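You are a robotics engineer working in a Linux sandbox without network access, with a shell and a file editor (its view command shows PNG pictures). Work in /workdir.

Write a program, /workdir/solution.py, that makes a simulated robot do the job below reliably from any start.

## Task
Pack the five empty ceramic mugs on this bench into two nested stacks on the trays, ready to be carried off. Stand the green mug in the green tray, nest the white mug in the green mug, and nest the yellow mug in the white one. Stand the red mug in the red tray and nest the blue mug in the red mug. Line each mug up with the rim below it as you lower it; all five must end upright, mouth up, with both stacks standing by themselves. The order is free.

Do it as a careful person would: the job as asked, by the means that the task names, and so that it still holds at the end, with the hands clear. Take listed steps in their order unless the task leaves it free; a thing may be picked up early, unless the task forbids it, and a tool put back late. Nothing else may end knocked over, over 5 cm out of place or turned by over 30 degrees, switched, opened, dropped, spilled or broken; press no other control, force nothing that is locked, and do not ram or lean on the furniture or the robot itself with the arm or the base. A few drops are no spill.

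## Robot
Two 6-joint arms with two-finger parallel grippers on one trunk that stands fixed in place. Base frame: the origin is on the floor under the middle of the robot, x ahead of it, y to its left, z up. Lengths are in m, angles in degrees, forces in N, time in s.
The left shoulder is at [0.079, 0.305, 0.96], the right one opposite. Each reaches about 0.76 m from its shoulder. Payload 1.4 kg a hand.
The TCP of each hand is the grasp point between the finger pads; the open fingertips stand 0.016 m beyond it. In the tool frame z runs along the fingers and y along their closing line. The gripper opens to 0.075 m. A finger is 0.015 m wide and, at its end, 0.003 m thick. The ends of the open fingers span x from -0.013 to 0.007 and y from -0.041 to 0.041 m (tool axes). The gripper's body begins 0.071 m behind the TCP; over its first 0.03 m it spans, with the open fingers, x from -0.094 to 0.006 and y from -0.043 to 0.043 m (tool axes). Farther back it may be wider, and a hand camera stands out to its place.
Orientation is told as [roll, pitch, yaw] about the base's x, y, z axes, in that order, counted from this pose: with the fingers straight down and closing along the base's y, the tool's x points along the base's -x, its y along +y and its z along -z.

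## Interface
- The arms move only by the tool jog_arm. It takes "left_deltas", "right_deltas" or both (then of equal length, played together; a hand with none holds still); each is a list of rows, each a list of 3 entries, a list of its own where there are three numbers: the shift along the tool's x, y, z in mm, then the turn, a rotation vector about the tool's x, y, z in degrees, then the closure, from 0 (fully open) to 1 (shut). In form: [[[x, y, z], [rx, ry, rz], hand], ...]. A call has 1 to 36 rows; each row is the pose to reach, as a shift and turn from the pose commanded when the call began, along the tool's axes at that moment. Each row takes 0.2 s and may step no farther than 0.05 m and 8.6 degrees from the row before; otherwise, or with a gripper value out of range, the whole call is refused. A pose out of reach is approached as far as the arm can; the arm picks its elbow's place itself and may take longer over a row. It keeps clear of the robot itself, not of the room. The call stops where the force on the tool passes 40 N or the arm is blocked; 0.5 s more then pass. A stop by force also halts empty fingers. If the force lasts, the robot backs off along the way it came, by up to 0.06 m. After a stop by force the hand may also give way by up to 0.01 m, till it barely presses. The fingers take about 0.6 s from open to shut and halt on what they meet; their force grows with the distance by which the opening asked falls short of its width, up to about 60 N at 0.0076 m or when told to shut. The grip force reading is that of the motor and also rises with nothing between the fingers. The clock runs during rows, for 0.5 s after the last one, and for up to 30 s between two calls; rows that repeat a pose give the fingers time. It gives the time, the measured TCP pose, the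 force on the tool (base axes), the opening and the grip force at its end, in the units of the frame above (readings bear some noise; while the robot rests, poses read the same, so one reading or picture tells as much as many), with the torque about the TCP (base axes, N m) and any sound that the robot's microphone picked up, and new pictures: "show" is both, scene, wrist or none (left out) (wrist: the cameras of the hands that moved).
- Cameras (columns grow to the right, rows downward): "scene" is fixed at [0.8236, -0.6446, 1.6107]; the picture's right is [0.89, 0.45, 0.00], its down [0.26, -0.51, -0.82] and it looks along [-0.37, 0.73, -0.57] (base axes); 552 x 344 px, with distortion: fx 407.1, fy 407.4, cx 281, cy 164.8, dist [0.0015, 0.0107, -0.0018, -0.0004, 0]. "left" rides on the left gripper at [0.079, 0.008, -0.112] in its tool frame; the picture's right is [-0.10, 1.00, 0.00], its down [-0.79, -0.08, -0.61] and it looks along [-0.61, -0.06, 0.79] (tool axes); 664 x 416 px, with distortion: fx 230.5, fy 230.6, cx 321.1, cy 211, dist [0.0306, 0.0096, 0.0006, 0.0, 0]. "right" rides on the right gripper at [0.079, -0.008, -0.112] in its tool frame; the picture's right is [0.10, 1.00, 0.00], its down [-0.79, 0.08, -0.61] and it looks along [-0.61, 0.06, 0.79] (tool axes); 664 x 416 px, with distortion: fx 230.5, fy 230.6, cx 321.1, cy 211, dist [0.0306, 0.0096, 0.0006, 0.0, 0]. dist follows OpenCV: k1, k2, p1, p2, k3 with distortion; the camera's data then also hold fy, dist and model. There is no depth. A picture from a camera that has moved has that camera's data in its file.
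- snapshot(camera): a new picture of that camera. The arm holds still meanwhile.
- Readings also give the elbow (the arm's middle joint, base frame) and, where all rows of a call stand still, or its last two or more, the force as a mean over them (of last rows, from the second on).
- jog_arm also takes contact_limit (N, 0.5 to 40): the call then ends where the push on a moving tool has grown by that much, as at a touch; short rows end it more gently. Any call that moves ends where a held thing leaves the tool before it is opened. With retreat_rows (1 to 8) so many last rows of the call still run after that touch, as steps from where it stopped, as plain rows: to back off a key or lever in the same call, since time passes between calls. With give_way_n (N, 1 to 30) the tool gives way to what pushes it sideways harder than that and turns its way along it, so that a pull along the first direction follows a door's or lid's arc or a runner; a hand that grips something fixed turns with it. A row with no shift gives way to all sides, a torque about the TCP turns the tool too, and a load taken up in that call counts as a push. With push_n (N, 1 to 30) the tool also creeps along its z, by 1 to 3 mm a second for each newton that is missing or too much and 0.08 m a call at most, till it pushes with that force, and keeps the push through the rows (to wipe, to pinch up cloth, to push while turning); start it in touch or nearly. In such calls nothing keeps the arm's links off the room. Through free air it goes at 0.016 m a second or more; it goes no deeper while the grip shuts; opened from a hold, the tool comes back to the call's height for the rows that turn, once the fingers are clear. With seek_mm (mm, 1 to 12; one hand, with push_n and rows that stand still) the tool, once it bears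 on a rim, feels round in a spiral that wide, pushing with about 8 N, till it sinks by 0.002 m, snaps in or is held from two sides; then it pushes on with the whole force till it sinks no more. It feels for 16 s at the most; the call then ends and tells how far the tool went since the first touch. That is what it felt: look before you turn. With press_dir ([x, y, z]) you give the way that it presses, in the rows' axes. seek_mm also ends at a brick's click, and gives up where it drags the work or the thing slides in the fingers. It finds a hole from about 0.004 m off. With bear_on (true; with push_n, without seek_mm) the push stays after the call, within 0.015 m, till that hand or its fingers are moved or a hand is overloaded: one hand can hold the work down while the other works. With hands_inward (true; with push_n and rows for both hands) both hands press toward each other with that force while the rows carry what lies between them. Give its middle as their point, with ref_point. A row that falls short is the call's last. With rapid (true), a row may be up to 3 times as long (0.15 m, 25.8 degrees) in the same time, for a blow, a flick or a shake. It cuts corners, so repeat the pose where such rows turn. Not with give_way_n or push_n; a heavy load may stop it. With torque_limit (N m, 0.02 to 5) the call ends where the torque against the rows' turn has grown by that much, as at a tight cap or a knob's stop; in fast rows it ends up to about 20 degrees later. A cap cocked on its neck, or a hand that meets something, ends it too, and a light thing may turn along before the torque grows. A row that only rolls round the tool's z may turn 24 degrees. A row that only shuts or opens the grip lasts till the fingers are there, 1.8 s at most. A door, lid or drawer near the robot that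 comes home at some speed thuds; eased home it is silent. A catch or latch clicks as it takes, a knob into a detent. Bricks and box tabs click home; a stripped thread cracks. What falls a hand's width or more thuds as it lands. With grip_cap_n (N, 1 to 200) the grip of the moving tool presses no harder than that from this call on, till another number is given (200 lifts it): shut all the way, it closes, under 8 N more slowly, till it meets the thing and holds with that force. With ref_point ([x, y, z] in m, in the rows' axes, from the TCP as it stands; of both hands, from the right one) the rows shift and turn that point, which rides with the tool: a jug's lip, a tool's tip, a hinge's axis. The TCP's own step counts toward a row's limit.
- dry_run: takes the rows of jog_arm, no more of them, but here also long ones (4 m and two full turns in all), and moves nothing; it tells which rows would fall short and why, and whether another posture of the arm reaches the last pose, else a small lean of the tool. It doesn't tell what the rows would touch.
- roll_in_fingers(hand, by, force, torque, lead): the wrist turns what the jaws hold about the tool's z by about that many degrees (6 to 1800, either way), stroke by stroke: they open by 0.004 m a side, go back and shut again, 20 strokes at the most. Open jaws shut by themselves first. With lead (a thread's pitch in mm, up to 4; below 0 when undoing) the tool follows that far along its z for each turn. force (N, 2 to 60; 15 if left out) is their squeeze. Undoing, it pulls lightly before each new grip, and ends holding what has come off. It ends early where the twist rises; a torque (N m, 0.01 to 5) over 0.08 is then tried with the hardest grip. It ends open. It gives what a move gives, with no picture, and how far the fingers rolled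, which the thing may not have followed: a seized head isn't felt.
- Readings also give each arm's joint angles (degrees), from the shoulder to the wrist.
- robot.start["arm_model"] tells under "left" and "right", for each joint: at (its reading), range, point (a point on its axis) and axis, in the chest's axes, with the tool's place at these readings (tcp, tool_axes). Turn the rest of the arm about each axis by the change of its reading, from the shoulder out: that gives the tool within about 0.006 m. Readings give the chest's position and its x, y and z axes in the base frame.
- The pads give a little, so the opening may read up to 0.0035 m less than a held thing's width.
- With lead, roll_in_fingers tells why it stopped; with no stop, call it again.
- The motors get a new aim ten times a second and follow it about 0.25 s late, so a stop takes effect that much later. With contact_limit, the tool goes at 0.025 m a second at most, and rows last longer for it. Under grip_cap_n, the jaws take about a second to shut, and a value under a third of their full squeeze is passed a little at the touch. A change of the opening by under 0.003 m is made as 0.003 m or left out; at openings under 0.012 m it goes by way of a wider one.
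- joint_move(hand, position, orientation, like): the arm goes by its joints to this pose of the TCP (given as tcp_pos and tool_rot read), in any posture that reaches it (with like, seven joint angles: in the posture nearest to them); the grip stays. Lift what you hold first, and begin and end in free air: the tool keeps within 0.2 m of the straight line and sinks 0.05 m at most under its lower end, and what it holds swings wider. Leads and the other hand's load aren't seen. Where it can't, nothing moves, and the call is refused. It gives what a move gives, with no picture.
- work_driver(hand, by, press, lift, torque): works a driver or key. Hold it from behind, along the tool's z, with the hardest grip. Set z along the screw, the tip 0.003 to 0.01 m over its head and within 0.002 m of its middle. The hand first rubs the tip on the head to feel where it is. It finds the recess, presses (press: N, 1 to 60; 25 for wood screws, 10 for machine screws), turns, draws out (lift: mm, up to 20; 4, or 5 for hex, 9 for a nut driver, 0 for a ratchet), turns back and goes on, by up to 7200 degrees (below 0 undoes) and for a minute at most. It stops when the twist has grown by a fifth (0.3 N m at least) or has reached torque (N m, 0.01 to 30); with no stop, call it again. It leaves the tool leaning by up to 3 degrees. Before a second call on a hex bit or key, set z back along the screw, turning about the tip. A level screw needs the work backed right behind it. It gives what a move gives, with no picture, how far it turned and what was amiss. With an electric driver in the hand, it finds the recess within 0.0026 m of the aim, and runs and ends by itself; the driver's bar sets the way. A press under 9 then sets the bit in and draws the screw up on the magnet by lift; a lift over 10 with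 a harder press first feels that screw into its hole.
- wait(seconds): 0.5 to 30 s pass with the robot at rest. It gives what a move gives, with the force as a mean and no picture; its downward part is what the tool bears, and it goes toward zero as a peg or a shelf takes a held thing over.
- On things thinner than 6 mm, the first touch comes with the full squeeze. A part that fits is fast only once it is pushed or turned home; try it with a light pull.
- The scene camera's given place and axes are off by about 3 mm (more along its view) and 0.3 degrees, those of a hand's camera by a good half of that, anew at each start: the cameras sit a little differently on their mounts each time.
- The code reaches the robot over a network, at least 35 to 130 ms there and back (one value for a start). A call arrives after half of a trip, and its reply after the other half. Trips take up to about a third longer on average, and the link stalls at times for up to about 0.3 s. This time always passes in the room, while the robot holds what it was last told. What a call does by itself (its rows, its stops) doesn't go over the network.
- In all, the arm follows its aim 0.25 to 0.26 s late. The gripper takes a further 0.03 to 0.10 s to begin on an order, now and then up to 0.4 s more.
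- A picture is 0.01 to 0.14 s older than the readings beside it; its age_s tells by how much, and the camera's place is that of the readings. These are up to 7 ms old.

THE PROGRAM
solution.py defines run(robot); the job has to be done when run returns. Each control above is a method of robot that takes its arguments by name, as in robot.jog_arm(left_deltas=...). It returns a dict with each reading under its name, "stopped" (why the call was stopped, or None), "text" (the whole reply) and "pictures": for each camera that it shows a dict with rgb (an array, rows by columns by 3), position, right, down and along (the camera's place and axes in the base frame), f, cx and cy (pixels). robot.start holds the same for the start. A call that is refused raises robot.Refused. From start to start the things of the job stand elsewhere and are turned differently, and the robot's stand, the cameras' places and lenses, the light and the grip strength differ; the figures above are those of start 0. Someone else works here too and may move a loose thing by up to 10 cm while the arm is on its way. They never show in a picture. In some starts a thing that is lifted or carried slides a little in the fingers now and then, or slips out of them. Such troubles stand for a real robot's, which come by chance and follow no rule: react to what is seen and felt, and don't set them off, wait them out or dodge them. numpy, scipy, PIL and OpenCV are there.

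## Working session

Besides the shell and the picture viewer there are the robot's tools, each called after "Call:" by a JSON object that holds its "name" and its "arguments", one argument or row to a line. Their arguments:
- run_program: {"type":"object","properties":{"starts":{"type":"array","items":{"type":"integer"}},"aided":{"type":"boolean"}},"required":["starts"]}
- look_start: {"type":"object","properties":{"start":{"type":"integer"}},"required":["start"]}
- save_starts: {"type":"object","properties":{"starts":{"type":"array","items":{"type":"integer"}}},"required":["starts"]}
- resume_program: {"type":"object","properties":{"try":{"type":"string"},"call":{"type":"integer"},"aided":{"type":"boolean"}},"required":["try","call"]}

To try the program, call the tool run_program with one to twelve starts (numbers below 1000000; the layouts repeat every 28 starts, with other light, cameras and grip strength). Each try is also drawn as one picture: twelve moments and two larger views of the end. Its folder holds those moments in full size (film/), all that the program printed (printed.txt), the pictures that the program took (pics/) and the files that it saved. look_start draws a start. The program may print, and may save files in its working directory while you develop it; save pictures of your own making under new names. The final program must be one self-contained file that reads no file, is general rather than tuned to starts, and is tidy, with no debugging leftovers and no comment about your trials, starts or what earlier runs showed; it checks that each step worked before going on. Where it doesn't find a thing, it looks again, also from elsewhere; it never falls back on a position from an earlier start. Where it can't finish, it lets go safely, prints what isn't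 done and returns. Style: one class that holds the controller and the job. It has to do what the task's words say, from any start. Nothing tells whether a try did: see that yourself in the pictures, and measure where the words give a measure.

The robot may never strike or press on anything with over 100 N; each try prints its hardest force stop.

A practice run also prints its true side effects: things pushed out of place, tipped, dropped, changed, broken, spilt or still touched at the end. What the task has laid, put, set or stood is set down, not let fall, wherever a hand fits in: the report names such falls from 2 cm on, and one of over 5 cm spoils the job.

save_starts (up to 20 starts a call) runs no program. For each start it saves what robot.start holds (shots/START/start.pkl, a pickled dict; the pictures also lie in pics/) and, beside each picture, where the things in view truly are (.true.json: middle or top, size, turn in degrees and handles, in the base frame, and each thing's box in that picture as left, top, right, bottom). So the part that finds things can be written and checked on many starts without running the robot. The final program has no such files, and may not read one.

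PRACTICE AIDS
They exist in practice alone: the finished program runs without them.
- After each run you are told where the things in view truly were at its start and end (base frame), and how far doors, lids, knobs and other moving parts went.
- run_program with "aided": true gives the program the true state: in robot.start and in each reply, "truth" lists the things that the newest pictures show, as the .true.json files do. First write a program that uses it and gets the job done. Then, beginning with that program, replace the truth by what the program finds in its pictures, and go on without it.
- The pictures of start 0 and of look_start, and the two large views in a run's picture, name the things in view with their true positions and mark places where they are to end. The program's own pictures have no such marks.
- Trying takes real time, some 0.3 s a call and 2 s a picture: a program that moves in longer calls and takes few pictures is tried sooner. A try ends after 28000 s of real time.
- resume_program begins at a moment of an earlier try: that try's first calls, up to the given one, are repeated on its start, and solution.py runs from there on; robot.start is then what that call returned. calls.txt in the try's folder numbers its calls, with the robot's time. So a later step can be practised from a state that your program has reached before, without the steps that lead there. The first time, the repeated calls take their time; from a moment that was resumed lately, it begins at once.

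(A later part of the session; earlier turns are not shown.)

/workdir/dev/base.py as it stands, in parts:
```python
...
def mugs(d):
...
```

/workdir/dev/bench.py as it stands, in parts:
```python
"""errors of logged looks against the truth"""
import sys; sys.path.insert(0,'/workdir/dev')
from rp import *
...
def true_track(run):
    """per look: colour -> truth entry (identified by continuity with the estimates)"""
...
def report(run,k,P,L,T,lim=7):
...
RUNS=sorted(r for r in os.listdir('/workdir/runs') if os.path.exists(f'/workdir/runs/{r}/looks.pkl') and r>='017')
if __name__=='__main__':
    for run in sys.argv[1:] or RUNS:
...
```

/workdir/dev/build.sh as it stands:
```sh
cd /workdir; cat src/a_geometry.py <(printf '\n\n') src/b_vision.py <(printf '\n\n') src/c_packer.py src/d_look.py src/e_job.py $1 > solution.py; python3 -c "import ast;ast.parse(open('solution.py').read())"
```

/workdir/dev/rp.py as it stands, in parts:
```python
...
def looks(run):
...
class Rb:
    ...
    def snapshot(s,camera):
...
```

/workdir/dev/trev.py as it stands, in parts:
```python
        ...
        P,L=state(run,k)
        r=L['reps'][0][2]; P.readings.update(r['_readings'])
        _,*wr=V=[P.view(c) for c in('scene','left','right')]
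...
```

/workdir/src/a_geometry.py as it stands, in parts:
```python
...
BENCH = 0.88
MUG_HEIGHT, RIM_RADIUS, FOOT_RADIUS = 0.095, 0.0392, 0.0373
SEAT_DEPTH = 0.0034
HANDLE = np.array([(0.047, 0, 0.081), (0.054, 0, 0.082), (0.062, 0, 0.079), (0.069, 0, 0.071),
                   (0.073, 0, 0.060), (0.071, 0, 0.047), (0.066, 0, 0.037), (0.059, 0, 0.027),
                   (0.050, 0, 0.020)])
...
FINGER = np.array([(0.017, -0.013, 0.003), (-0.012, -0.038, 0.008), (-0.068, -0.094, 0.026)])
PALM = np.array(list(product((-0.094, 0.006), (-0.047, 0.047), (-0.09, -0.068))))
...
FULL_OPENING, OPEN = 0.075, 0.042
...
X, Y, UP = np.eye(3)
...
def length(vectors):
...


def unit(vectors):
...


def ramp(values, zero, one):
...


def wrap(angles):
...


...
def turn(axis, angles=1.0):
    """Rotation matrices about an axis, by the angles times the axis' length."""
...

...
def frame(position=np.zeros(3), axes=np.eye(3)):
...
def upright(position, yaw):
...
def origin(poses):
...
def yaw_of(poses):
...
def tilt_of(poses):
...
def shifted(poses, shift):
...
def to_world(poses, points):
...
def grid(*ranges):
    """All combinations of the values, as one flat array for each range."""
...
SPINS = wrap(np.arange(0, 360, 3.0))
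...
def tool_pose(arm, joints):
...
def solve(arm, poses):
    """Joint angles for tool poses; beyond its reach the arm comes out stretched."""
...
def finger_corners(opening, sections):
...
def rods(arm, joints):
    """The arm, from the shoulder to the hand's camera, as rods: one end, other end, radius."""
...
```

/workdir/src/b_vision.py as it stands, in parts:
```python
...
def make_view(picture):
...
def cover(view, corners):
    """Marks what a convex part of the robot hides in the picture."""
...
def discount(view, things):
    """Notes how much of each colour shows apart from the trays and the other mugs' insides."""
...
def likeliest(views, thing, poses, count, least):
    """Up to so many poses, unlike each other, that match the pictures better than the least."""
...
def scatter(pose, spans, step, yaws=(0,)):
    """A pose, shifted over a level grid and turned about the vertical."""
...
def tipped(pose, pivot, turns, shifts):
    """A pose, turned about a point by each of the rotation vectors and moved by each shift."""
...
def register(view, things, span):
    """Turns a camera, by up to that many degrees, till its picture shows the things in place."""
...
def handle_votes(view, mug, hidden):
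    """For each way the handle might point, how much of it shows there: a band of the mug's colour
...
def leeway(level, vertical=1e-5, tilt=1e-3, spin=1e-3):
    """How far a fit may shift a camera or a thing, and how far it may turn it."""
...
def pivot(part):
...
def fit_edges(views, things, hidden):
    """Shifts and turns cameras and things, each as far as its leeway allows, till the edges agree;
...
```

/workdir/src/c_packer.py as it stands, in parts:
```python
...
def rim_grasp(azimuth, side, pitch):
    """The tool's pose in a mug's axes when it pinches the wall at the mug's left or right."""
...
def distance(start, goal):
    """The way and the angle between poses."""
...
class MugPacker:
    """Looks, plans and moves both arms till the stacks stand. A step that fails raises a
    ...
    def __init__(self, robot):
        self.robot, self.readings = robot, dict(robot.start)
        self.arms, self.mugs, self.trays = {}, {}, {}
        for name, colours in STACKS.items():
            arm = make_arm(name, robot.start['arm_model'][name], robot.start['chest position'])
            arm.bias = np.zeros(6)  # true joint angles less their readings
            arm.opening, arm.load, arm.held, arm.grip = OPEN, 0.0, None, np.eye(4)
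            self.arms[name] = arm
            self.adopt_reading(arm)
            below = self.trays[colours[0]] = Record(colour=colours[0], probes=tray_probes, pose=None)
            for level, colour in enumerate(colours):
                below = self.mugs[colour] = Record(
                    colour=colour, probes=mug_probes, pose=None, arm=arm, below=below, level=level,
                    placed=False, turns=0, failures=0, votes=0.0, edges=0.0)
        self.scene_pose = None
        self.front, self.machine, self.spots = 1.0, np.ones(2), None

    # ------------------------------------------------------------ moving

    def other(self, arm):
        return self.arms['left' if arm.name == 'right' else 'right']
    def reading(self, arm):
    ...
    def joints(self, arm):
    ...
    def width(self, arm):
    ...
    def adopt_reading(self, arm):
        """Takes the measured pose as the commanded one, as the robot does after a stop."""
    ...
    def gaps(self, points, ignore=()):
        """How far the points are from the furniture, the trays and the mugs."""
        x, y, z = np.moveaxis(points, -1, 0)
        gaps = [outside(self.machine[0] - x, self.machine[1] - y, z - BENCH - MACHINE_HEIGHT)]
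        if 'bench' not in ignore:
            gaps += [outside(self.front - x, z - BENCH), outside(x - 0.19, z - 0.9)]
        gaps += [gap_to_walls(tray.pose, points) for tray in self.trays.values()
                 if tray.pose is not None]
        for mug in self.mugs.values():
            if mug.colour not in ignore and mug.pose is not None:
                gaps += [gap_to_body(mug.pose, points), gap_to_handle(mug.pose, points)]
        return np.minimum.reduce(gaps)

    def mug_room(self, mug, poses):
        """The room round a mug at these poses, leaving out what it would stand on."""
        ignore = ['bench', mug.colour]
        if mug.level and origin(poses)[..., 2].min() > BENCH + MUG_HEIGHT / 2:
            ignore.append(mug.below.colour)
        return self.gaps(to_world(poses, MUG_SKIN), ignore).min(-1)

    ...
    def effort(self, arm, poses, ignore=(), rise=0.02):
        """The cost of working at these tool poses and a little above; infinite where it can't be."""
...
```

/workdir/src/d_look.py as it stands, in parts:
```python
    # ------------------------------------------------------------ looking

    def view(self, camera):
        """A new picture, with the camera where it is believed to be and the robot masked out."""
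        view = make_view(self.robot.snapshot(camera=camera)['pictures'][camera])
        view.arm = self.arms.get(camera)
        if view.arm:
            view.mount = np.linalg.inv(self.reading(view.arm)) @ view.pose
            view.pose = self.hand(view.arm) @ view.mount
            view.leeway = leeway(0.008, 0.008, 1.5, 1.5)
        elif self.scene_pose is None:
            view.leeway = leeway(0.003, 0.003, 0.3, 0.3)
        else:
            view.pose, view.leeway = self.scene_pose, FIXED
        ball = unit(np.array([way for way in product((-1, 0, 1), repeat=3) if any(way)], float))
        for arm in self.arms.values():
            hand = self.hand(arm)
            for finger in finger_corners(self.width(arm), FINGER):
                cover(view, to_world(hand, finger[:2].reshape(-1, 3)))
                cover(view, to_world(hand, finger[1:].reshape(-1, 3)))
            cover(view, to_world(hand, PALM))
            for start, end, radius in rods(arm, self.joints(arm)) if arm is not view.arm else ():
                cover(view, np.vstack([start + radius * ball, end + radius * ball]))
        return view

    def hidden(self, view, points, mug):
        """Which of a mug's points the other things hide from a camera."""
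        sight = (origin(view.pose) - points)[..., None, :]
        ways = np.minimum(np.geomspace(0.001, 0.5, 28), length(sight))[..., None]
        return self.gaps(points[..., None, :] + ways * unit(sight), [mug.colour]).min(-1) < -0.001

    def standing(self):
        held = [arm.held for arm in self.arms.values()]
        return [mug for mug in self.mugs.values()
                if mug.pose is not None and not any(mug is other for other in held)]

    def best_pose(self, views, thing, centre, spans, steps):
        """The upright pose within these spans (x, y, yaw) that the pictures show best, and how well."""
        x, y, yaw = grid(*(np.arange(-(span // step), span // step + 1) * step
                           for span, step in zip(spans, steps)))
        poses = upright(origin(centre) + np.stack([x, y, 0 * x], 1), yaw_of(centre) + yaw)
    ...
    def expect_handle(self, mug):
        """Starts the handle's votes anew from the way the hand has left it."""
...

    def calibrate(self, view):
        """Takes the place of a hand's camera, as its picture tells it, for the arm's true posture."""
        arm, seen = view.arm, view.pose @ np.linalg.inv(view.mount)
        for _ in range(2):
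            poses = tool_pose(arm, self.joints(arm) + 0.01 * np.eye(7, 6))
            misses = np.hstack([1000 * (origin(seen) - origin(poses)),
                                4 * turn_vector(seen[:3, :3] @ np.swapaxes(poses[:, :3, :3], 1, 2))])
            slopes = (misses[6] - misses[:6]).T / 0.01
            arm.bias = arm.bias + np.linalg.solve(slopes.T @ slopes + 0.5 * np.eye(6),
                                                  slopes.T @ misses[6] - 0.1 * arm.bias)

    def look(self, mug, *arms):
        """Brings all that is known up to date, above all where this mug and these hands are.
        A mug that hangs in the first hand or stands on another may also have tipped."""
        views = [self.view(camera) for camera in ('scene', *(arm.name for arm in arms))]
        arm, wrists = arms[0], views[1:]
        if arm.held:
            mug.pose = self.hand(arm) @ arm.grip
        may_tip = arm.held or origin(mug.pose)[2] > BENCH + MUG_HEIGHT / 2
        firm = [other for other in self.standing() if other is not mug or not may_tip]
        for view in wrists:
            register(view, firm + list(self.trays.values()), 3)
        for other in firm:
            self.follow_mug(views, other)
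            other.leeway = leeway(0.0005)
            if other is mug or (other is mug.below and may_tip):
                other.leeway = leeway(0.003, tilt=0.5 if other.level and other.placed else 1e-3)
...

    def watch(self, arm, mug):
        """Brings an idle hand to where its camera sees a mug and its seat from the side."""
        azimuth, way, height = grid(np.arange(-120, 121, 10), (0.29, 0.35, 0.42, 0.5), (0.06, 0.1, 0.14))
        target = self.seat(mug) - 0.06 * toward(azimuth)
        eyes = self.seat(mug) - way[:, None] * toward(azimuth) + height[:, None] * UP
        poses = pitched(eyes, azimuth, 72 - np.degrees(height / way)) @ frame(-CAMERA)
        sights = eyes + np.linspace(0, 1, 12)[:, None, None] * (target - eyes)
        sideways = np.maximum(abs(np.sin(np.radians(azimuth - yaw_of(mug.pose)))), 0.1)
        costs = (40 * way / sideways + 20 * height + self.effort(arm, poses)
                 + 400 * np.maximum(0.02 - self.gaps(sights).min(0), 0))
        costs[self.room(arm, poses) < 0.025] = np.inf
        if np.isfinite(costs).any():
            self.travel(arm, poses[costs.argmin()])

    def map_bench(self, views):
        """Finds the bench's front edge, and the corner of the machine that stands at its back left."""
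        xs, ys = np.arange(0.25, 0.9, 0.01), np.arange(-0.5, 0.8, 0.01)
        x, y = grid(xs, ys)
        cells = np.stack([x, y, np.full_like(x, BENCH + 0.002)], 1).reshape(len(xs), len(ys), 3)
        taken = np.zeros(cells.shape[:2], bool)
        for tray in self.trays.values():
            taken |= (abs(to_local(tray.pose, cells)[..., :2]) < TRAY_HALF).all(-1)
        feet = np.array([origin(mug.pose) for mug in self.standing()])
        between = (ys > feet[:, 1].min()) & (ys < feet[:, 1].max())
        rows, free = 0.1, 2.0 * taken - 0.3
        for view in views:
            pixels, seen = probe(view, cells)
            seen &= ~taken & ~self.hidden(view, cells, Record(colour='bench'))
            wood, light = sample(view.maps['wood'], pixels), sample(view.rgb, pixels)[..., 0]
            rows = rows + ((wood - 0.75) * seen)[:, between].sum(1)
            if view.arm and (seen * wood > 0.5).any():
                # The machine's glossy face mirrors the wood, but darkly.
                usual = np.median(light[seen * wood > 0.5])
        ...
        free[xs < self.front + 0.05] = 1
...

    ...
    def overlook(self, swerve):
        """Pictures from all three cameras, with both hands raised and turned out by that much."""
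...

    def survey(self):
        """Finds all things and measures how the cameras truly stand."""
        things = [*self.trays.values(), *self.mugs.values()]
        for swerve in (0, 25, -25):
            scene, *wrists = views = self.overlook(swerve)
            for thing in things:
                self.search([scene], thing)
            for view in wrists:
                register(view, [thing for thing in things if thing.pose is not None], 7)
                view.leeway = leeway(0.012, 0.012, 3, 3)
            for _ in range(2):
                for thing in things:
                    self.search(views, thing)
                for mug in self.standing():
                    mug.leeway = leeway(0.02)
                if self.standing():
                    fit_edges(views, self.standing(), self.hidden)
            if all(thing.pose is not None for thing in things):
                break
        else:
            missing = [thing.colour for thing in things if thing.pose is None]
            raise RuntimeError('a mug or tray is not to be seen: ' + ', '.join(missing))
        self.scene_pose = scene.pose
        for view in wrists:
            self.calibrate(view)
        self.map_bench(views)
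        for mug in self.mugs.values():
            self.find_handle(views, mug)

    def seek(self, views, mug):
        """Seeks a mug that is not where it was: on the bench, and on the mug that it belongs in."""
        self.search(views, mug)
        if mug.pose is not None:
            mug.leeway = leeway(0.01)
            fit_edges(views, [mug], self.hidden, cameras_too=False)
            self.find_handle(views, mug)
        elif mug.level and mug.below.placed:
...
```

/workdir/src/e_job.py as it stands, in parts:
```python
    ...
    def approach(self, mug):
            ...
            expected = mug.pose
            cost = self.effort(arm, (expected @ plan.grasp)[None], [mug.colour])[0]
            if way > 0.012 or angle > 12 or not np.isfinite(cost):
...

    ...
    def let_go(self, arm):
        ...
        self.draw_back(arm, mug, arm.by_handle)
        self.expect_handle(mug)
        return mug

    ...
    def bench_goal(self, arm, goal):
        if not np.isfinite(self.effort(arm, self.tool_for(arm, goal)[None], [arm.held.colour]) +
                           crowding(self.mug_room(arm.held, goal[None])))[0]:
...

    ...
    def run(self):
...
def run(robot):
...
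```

```bash
cd /workdir && python3 - <<'E'
p='src/d_look.py'; s=open(p).read()
watch=s[s.index("    def watch(self"):s.index("    def survey(self)")]
watch=watch.replace("for mug in self.standing()])","for mug in self.mugs.values()])").replace("Record(colour='bench')","Record(name='bench')")
cal=s[s.index("    def calibrate(self"):s.index("    def look(self")].rstrip()+"\n        arm.doubt, arm.seen_at = view.leeway, self.joints(arm)\n\n"
new='''    # ------------------------------------------------------------ looking

    def view(self, camera):
        """A new picture, with the camera where it is believed to be and the robot masked out."""
        view = make_view(self.robot.snapshot(camera=camera)['pictures'][camera])
        view.arm = self.arms.get(camera)
        if view.arm:
            view.mount = np.linalg.inv(self.reading(view.arm)) @ view.pose
            view.pose = self.hand(view.arm) @ view.mount
            change = ramp(abs(self.joints(view.arm) - view.arm.seen_at).max(), -15, 50)
            view.leeway = np.hypot(view.arm.doubt, change * leeway(0.005, 0.005, 1.2, 1.2))
        elif self.scene_pose is None:
            view.leeway = leeway(0.003, 0.003, 0.3, 0.3)
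        else:
            view.pose, view.leeway = self.scene_pose, leeway(1e-5)
        ball = unit(np.array([way for way in product((-1, 0, 1), repeat=3) if any(way)], float))
        for arm in self.arms.values():
            hand = self.hand(arm)
            for finger in finger_corners(self.width(arm), FINGER):
                cover(view, to_world(hand, finger[:2].reshape(-1, 3)))
                cover(view, to_world(hand, finger[1:].reshape(-1, 3)))
            cover(view, to_world(hand, PALM))
            for start, end, radius in rods(arm, self.joints(arm)) if arm is not view.arm else ():
                cover(view, np.vstack([start + radius * ball, end + radius * ball]))
        return view

    def hidden(self, view, points, thing):
        """Which of a thing's points the other things hide from a camera."""
        sight = (origin(view.pose) - points)[..., None, :]
        ways = np.minimum(np.geomspace(0.001, 0.5, 28), length(sight))[..., None]
        return self.gaps(points[..., None, :] + ways * unit(sight), [thing.name]).min(-1) < -0.001

    def known(self):
        return [thing for thing in self.things if thing.pose is not None]

    def holder(self, thing):
        return next((arm for arm in self.arms.values() if arm.held is thing), None)

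    def stands(self, mug):
        """Whether a mug stands level on the bench or in a tray."""
        return not self.holder(mug) and tilt_of(mug.pose) < 0.1 and origin(mug.pose)[2] < BENCH + 0.01

    def freedom(self, thing, way):
        """The leeway of a thing that may have moved by about that far."""
        if not thing.is_mug:
            return leeway(way / 2, spin=300 * way)
        if self.stands(thing):
            return leeway(way)
        return leeway(way, way / (8 if thing.placed else 1), 800 * way, 800 * way)

    def suggest(self, views, thing, poses, count=3):
        """The poses at which the colours speak for a thing more than where it is thought to be."""
        for view in views:
            discount(view, [other for other in self.known() if other is not thing])
        rivals = []
        for pose in likeliest(views, thing, poses, count, 0.15 if thing.is_mug else 0.4):
            if thing.pose is not None:
                way, angle = distance(pose @ frame(thing.hub), thing.pose @ frame(thing.hub))
                if way < 0.01 and angle < 7:
                    break
            rivals.append((thing, pose))
        return rivals

    def mishaps(self, thing):
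        """Sets of poses that a thing may have got into: by a slide in the fingers, by being moved,
        or by tipping in the mug below."""
        arm = self.holder(thing)
        if arm:
            hand, (ahead, down) = self.hand(arm), grid(*[np.arange(-0.024, 0.025, 0.006)] * 2)
            return [tipped(thing.pose, origin(hand), np.arange(-48, 49, 4)[:, None] * hand[:3, 1],
                           ahead[:, None] * hand[:3, 2] + down[:, None] * hand[:3, 0])]
        if not thing.is_mug:
            return [scatter(thing.pose, (0.121, 0.121), 0.012, np.arange(-20, 21, 10))]
        moves = scatter(thing.pose, (0.121, 0.121), 0.008)
        if origin(thing.pose)[2] < BENCH + 0.06:
            return [moves]
        return [moves, self.perches(upright(pivot(thing) - thing.hub, yaw_of(thing.pose)))]

    def perches(self, seated):
        """The poses in which a mug can lean in the mouth of another."""
        x, y = grid(*[np.arange(-60, 61, 6)] * 2)
        turns = np.stack([x, y, 0 * x], 1)[np.hypot(x, y) < 61]
        shifts = np.stack(grid((-0.005, 0, 0.005), (-0.005, 0, 0.005), (-0.005, 0)), 1)
        return tipped(seated, origin(seated) + MUG_HUB, turns, shifts)

    def weigh(self, views, rivals):
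        """Fits all that is known to the pictures, and takes a rival pose for a thing wherever
        that makes the whole fit clearly better."""
        parts = views + self.things

        def state():
            return [dict(vars(part)) for part in parts]

        def restore(saved):
            for part, values in zip(parts, saved):
                vars(part).update(values)

        start, changed = state(), set()
        best, outcome = fit_edges(views, self.known(), self.hidden), state()
        for thing, pose in rivals:
            restore(start)
            thing.pose = pose
            thing.leeway = self.freedom(thing, 0.008)
            trial, names = state(), changed | {thing.name}
            rating = fit_edges(views, self.known(), self.hidden) - 6 * len(names)
            if rating > best:
                best, start, changed, outcome = rating, trial, names, state()
        restore(outcome)

    def observe(self, views):
        """Brings all that is known up to date: the things, the arms' true postures and the grips."""
        rivals, before = [], {}
        for thing in self.known():
            arm = self.holder(thing)
            if arm:
                thing.pose = self.hand(arm) @ arm.grip
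            near = min(length(origin(self.hand(arm)) - pivot(thing)) for arm in self.arms.values()) < 0.17
            drift = self.freedom(thing, 0.002 if near else 0.0004)
            thing.leeway = np.minimum(np.hypot(thing.leeway, drift), self.freedom(thing, 0.008))
            before[thing.name] = pivot(thing)
        for thing in self.known():
            for poses in self.mishaps(thing):
                rivals += self.suggest(views, thing, poses)
        self.weigh(views, rivals)
        for view in views[1:]:
            self.calibrate(view)
        for mug in self.mugs.values():
            arm = self.holder(mug)
            if arm:
                arm.grip = np.linalg.inv(self.hand(arm)) @ mug.pose
            elif mug.pose is not None and length(pivot(mug) - before[mug.name]) > 0.015:
                mug.votes = 0.0
                self.find_handle(views, mug)

    def find_handle(self, views, mug):
        """Spins a mug about its own axis to where this and earlier pictures show its handle."""
        votes = 0.6 * mug.votes + sum(handle_votes(view, mug, self.hidden) for view in views)
        best = sum(np.roll(votes, k) * (4 - abs(k)) for k in range(-3, 4)).argmax()
        mug.pose, mug.votes = mug.pose @ upright(np.zeros(3), SPINS[best]), np.roll(votes, -best)

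'''+cal+'''    def look(self, mug, *arms):
        """Looks with the scene camera and these hands, above all at this mug."""
        views = [self.view(camera) for camera in ('scene', *(arm.name for arm in arms))]
        self.observe(views)
        if not self.holder(mug):
            self.find_handle(views, mug)

'''+watch+'''    def survey(self):
        """Finds all things and measures how the cameras truly stand."""
        for swerve in (0, 25, -25):
            scene, *wrists = views = self.overlook(swerve)
            for thing in self.things:
                thing.pose = None
                for _, thing.pose in self.suggest([scene], thing, self.anywhere(thing), 1):
                    thing.leeway = self.freedom(thing, 0.02)
            for view in wrists:
                register(view, self.known(), 7)
            self.weigh(views, [rival for thing in self.things
                               for rival in self.suggest(views, thing, self.anywhere(thing))])
            if len(self.known()) == len(self.things):
                break
        else:
            raise RuntimeError('not to be seen: ' + self.missing())
        for view in wrists:
            self.calibrate(view)
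        self.scene_pose = scene.pose
        self.map_bench(views)
        for mug in self.mugs.values():
            self.find_handle(views, mug)

    def anywhere(self, thing):
        if thing.is_mug:
            return scatter(frame([0.55, 0, BENCH]), (0.23, 0.7), 0.008)
        return scatter(frame([0.65, 0, BENCH]), (0.2, 0.45), 0.012, np.arange(-90, 90, 10))

    def missing(self):
        return ', '.join(thing.name for thing in self.things if thing.pose is None)

    def review(self):
        """Checks with both hands clear that every mug is where it is thought to be."""
        views = self.overlook(0)
        self.observe(views)
'''
open(p,'w').write(new)

p='src/c_packer.py'; s=open(p).read()
a=s.index("            arm.bias = np.zeros(6)"); b=s.index("        self.scene_pose = None")
s=s[:a]+'''            arm.bias = np.zeros(6)  # true joint angles less their readings
            arm.opening, arm.load, arm.held, arm.grip, arm.by_handle = OPEN, 0.0, None, np.eye(4), False
            self.arms[name] = arm
            self.adopt_reading(arm)
            arm.doubt, arm.seen_at = leeway(0.012, 0.012, 3, 3), arm.command
            below = self.trays[colours[0]] = Record(
                name=colours[0] + ' tray', colour=colours[0], is_mug=False, probes=tray_probes,
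                outline=tray_outline, hub=np.zeros(3), pose=None)
            for level, colour in enumerate(colours):
                below = self.mugs[colour] = Record(
                    name=colour + ' mug', colour=colour, is_mug=True, probes=mug_probes,
                    outline=mug_outline, hub=MUG_HUB, pose=None, arm=arm, below=below, level=level,
                    placed=False, turns=0, failures=0, votes=0.0)
        self.things = [*self.trays.values(), *self.mugs.values()]
'''+s[b:]
s=s.replace("if mug.colour not in ignore and","if mug.name not in ignore and").replace("ignore = ['bench', mug.colour]","ignore = ['bench', mug.name]").replace("mug.below.colour","mug.below.name").replace("arm.held.colour","arm.held.name").replace("[mug.colour]","[mug.name]")
open(p,'w').write(s)
p='src/e_job.py'; s=open(p).read()
s=s.replace("arm.held.colour","arm.held.name").replace("[mug.colour]","[mug.name]")
s=s.replace("        self.expect_handle(mug)\n","        mug.leeway, mug.votes = self.freedom(mug, 0.005), 0.5 * np.exp(-0.5 * (SPINS / 20) ** 2)\n")
open(p,'w').write(s)
p='src/a_geometry.py'; s=open(p).read()
s=s.replace("SEAT_DEPTH = 0.0034\n","SEAT_DEPTH = 0.0034\nMUG_HUB = np.array([0, 0, 0.03])  # a nested mug tips about this point\n")
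open(p,'w').write(s)
E
cat > dev/seq.py <<'E'
"""sequential replay of a run's looks with the present estimator"""
import sys; sys.path.insert(0,'/workdir/dev')
from bench import *
import copy
def fresh(run):
    B,L=state(run,0); P=B
    for a in P.arms.values():
        a.doubt,a.seen_at=leeway(.012,.012,3,3),a.command
    for t in P.trays.values(): vars(t).update(name=t.colour+' tray',is_mug=False,outline=tray_outline,hub=np.zeros(3),pose=None)
    for t in P.mugs.values(): vars(t).update(name=t.colour+' mug',is_mug=True,outline=mug_outline,hub=MUG_HUB,pose=None,votes=0.)
    P.things=[*P.trays.values(),*P.mugs.values()]
    return P
def carry_over(P,run,k):
    """emulates what the job did between look k-1 and look k"""
    A,_=state(run,k-1,'after'); B,L=state(run,k); P.readings=dict(B.readings)
    for n,a in P.arms.items():
        b,o=B.arms[n],A.arms[n]
        if b.held and not a.held:
            m=a.held=P.mugs[b.held.colour]; hand=A.mugs[m.colour].pose@np.linalg.inv(b.grip)
            a.grip=np.linalg.inv(tool_pose(a,solve(a,hand)-b.bias+a.bias))@m.pose; a.by_handle=b.by_handle
        elif a.held and not b.held:
            m=a.held; a.held=None; bp=B.mugs[m.colour].pose
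            if bp is None: m.pose=None; continue
            if not np.allclose(bp,A.mugs[m.colour].pose):
                ap=A.mugs[m.colour].pose
                m.pose=upright(origin(bp)+(pivot(m)-to_world(ap,MUG_HUB[None])[0])*[1,1,0],yaw_of(bp)+yaw_of(m.pose)-yaw_of(ap))
            m.leeway,m.votes=P.freedom(m,.005),.5*np.exp(-.5*(SPINS/20)**2)
    for c,m in P.mugs.items():
        if B.mugs[c].placed and not m.placed and m.level and hasattr(P,'settle'): P.settle(m)
        m.placed=B.mugs[c].placed
def do(P,run,k):
    L=looks(run)[k]; P.robot=Rb(run,L['reps']); keep=[]
    def view(c):
        P.readings.update([r for r in P.robot.reps if r[1]==c][0][2].get('_readings',{})); v=MugPacker.view(P,c); keep.append(v); return v
    P.view=view; P.slide=P.travel=lambda *a,**k:None
    try: getattr(P,L['name'])(*[P.arms.get(a) or P.mugs.get(a) or a if isinstance(a,str) else a for a in L['args']])
    except RuntimeError as e: print(run,k,'raised',e)
    finally: del P.view,P.slide,P.travel,P.robot
    return keep,L
def dump(P):
    Q=copy.deepcopy(P)
    for t in Q.things: t.probes=t.probes.__name__; t.outline=t.outline.__name__
    return pickle.dumps(vars(Q))
def load(b):
    P=MugPacker.__new__(MugPacker); vars(P).update(pickle.loads(b))
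    for t in P.things: t.probes=globals()[t.probes]; t.outline=globals()[t.outline]
    return P
def mine(run,k,which=0): return load(pickle.load(open(f'/workdir/dev/seq/{run}.pkl','rb'))[k][which])
if __name__=='__main__':
    os.makedirs('/workdir/dev/seq',exist_ok=True)
    for spec in sys.argv[1:]:
        run,*n=spec.split(':'); P=fresh(run); TT=true_track(run); s=[]; out=[]; t0=time.process_time()
        for k in range(min(len(TT),int(n[0]) if n else 999)):
            if k: carry_over(P,run,k)
            b=dump(P); V,L=do(P,run,k); out.append((b,dump(P)))
            r=report(run,k,P,L,TT[k])
            if r: s.append(f'#{k} '+' '.join(r))
        pickle.dump(out,open(f'/workdir/dev/seq/{run}.pkl','wb'))
        print(run,len(out),len(s),f'{(time.process_time()-t0)/len(out):.1f}s',' | '.join(s)[:420],flush=True)
E
cat > dev/par.sh <<'E'
# par.sh script args... : two processes
s=$1; shift; printf '%s\n' "$@" | OMP_NUM_THREADS=1 OPENBLAS_NUM_THREADS=1 xargs -P 2 -n 1 python3 $s
E
time bash dev/par.sh dev/seq.py 019_start12:36 019_start3:40
```

```text
019_start12 36 0 3.5s 
019_start3 40 0 4.0s 
real	2m51.098s
user	4m48.825s
sys	0m3.022s
```

```bash
cd /workdir && cat > dev/prof.py <<'E'
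import sys; sys.path.insert(0,'/workdir/dev')
from seq import *
import cProfile,pstats
def f():
    for k in (14,24,30): do(mine('019_start12',k),'019_start12',k)
cProfile.run('f()','/tmp/p'); pstats.Stats('/tmp/p').sort_stats('cumtime').print_stats(22)
E
OMP_NUM_THREADS=1 python3 dev/prof.py | cut -c1-130 | tail -26
```

```text
   ncalls  tottime  percall  cumtime  percall filename:lineno(function)
     12/1    0.000    0.000   13.599   13.599 {built-in method builtins.exec}
        1    0.000    0.000   13.599   13.599 <string>:1(<module>)
        1    0.005    0.005   13.599   13.599 /workdir/dev/prof.py:4(f)
        3    0.000    0.000   13.590    4.530 /workdir/dev/seq.py:31(do)
        3    0.000    0.000   13.578    4.526 <string>:1116(look)
        3    0.001    0.000   12.738    4.246 <string>:1073(observe)
        3    0.001    0.000   11.189    3.730 <string>:1049(weigh)
       18    0.488    0.027   11.186    0.621 <string>:563(fit_edges)
     1512    0.866    0.001    9.357    0.006 <string>:509(find_edges)
     1514    0.198    0.000    4.821    0.003 <string>:990(hidden)
     1514    0.188    0.000    4.190    0.003 <string>:810(gaps)
24933/24899    0.313    0.000    2.481    0.000 {built-in method builtins.sum}
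    23578    0.428    0.000    1.636    0.000 <string>:134(outside)
     6492    0.464    0.000    1.386    0.000 <string>:140(gap_to_body)
       21    0.001    0.000    1.377    0.066 <string>:1014(suggest)
     6488    0.239    0.000    1.324    0.000 <string>:145(gap_to_handle)
     3296    0.733    0.000    1.088    0.000 <string>:302(to_pixels)
       21    0.002    0.000    1.081    0.051 <string>:414(likeliest)
       21    0.001    0.000    1.061    0.051 <string>:408(match)
       63    0.011    0.000    1.058    0.017 <string>:410(<genexpr>)
     1670    0.065    0.000    1.017    0.001 <string>:322(probe)
```

```bash
cd /workdir && python3 - <<'E'
p='dev/seq.py'; s=open(p).read()
s=s.replace("if __name__=='__main__':","""FITS=[]; _fit=fit_edges
def fit_edges(views,things,hidden):
    start={t.name:pivot(t) for t in things}; r=_fit(views,things,hidden)
    FITS.append((r,{t.name:(t.found,t.in_view,start[t.name],pivot(t),tilt_of(t.pose)) for t in things})); return r
import rp; rp.fit_edges=fit_edges
_weigh=MugPacker.weigh
def weigh(self,views,rivals): FITS.append([t.name for t,p in rivals]); _weigh(self,views,rivals)
MugPacker.weigh=weigh
if __name__=='__main__':""")
s=s.replace("b=dump(P); V,L=do(P,run,k); out.append((b,dump(P)))","b=dump(P); FITS.clear(); V,L=do(P,run,k); out.append((b,dump(P),list(FITS)))")
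open(p,'w').write(s)
E
(bash dev/par.sh dev/seq.py 019_start14 019_start10:80 019_start12 019_start13:70 019_start15 019_start3 018_start2:70 018_start4:70 019_start9 019_start11 018_start0:61 017_start1 019_start7 019_start8 017_start5 018_start6:33 > dev/seq.txt 2>&1 &) ; sleep 570; cat dev/seq.txt
```

```text
019_start14 78 5 5.3s #52 y*:8mm t-2(22) y-1 | #74 w:12mm t+49(7) y+1 | #75 w:21mm t+43(1) y-0 | #76 w:20mm t+41(1) y-1 | #77 w:23mm t+49(1) y-2
```

```bash
cd /workdir && sleep 560; cat dev/seq.txt
```

```text
019_start14 78 5 5.3s #52 y*:8mm t-2(22) y-1 | #74 w:12mm t+49(7) y+1 | #75 w:21mm t+43(1) y-0 | #76 w:20mm t+41(1) y-1 | #77 w:23mm t+49(1) y-2
019_start10 80 5 6.7s #65 y:8mm t+2(3) y+1 | #66 y*:8mm t+0(3) y-0 | #77 w:4mm t+9(18) y-1 | #78 w:4mm t+9(18) y+1 | #79 w:3mm t+7(18) y+1
019_start12 51 0 3.7s 
Traceback (most recent call last):
  File "/workdir/dev/seq.py", line 63, in <module>
    b=dump(P); FITS.clear(); V,L=do(P,run,k); out.append((b,dump(P),list(FITS)))
                                 ~~^^^^^^^^^
  File "/workdir/dev/seq.py", line 36, in do
    try: getattr(P,L['name'])(*[P.arms.get(a) or P.mugs.get(a) or a if isinstance(a,str) else a for a in L['args']])
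         ~~~~~~~~~~~~~~~~~~~~^^^^^^^^^^^^^^^^^^^^^^^^^^^^^^^^^^^^^^^^^^^^^^^^^^^^^^^^^^^^^^^^^^^^^^^^^^^^^^^^^^^^^^^
  File "<string>", line 1121, in look
  File "<string>", line 1100, in find_handle
  File "<string>", line 1100, in <genexpr>
  File "<string>", line 451, in handle_votes
ValueError: matmul: Input operand 0 does not have enough dimensions (has 0, gufunc core with signature (n?,k),(k,m?)->(n?,m?) requires 1)
019_start13 70 0 4.8s 
```

```bash
cd /workdir && cat > dev/lyreach.py <<'E'
import sys; sys.path.insert(0,'/workdir/dev')
from seq import *
P=mine('019_start3',0,1); arm=P.arms['left']
for t in P.things: t.pose=None
P.machine=np.array([2.,2.]); P.front=.35
def lying(x,y,yaw,side): return upright([x,y,BENCH+.0383],yaw)@frame(axes=turn(Y,89.)@turn(UP,side*64.))@frame([0,0,-.0475])
az,side,pitch=grid(np.arange(-180,180,10),(-1,1),np.arange(-10,61,10)); ok=abs(wrap(az+90*side))>=40
G=rim_grasp(az,side,pitch)[ok]; pitch=pitch[ok]
print('handle tip z',to_world(lying(.5,.3,0,1),HANDLE)[4,2]-BENCH)
print('yaw   ',' '.join(f'{y:4}' for y in range(-180,180,20)))
for x in (.42,.47,.52,.57,.62,.7,.78):
    row=[]
    for yaw in range(-180,180,20):
        m=lying(x,.305,yaw,1); T=m@G; D=shifted(T,.045*m[:3,2])
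        c=P.effort(arm,T)+P.effort(arm,D); good=np.isfinite(c)&(pitch>=10)
        row.append(f'{pitch[good].min():2}/{min(9,int(c[good].min()/3))}' if good.any() else '  - ')
    print(f'{x:.2f}  ',' '.join(row))
E
python3 dev/lyreach.py
```

```text
handle tip z 0.0065219352864001046
yaw    -180 -160 -140 -120 -100  -80  -60  -40  -20    0   20   40   60   80  100  120  140  160
0.42     -    -  10/0 20/0 30/0 50/0 60/1   -    -    -    -    -  60/1 50/0 30/0 20/0 10/0   - 
0.47   50/3   -  10/0 20/0 30/0 40/0 60/1   -    -    -    -    -  60/2 50/0 30/0 20/0 10/0 20/4
0.52   20/1 20/0 10/0 10/0 20/0 40/0 60/2   -    -    -    -    -  60/3 40/0 30/0 10/0 10/0 20/0
0.57   20/1 10/0 10/0 10/0 20/0 50/1 60/5   -    -    -    -    -    -  50/1 30/0 10/0 10/0 10/0
0.62   10/0 10/0 10/0 10/0 30/0 50/1   -    -    -    -    -    -    -  50/1 30/0 10/0 10/0 10/0
0.70   10/0 10/0 10/0 10/0 30/0 60/1   -    -    -    -    -    -    -  60/2 30/0 10/0 10/0 10/0
0.78   10/0 10/0 10/0 30/0 60/0   -    -    -    -    -    -    -    -    -  60/0 30/0 10/0 10/0
```

```bash
cd /workdir && ls && wc -l src/* && cat dev/seq.txt | tail -80; ps aux | grep -c "seq.py"
```

```text
dev
old
pics
runs
shots
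solution.py
src
start0
  271 src/a_geometry.py
  326 src/b_vision.py
  363 src/c_packer.py
  253 src/d_look.py
  220 src/e_job.py
 1433 total
019_start14 78 5 5.3s #52 y*:8mm t-2(22) y-1 | #74 w:12mm t+49(7) y+1 | #75 w:21mm t+43(1) y-0 | #76 w:20mm t+41(1) y-1 | #77 w:23mm t+49(1) y-2
019_start10 80 5 6.7s #65 y:8mm t+2(3) y+1 | #66 y*:8mm t+0(3) y-0 | #77 w:4mm t+9(18) y-1 | #78 w:4mm t+9(18) y+1 | #79 w:3mm t+7(18) y+1
019_start12 51 0 3.7s 
Traceback (most recent call last):
  File "/workdir/dev/seq.py", line 63, in <module>
    b=dump(P); FITS.clear(); V,L=do(P,run,k); out.append((b,dump(P),list(FITS)))
                                 ~~^^^^^^^^^
  File "/workdir/dev/seq.py", line 36, in do
    try: getattr(P,L['name'])(*[P.arms.get(a) or P.mugs.get(a) or a if isinstance(a,str) else a for a in L['args']])
         ~~~~~~~~~~~~~~~~~~~~^^^^^^^^^^^^^^^^^^^^^^^^^^^^^^^^^^^^^^^^^^^^^^^^^^^^^^^^^^^^^^^^^^^^^^^^^^^^^^^^^^^^^^^
  File "<string>", line 1121, in look
  File "<string>", line 1100, in find_handle
  File "<string>", line 1100, in <genexpr>
  File "<string>", line 451, in handle_votes
ValueError: matmul: Input operand 0 does not have enough dimensions (has 0, gufunc core with signature (n?,k),(k,m?)->(n?,m?) requires 1)
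019_start13 70 0 4.8s 
019_start3 68 1 4.9s #59 y*:7mm t-0(1) y-0
018_start2 70 1 4.1s #48 g:41mm t+0(0) y+67
5
```

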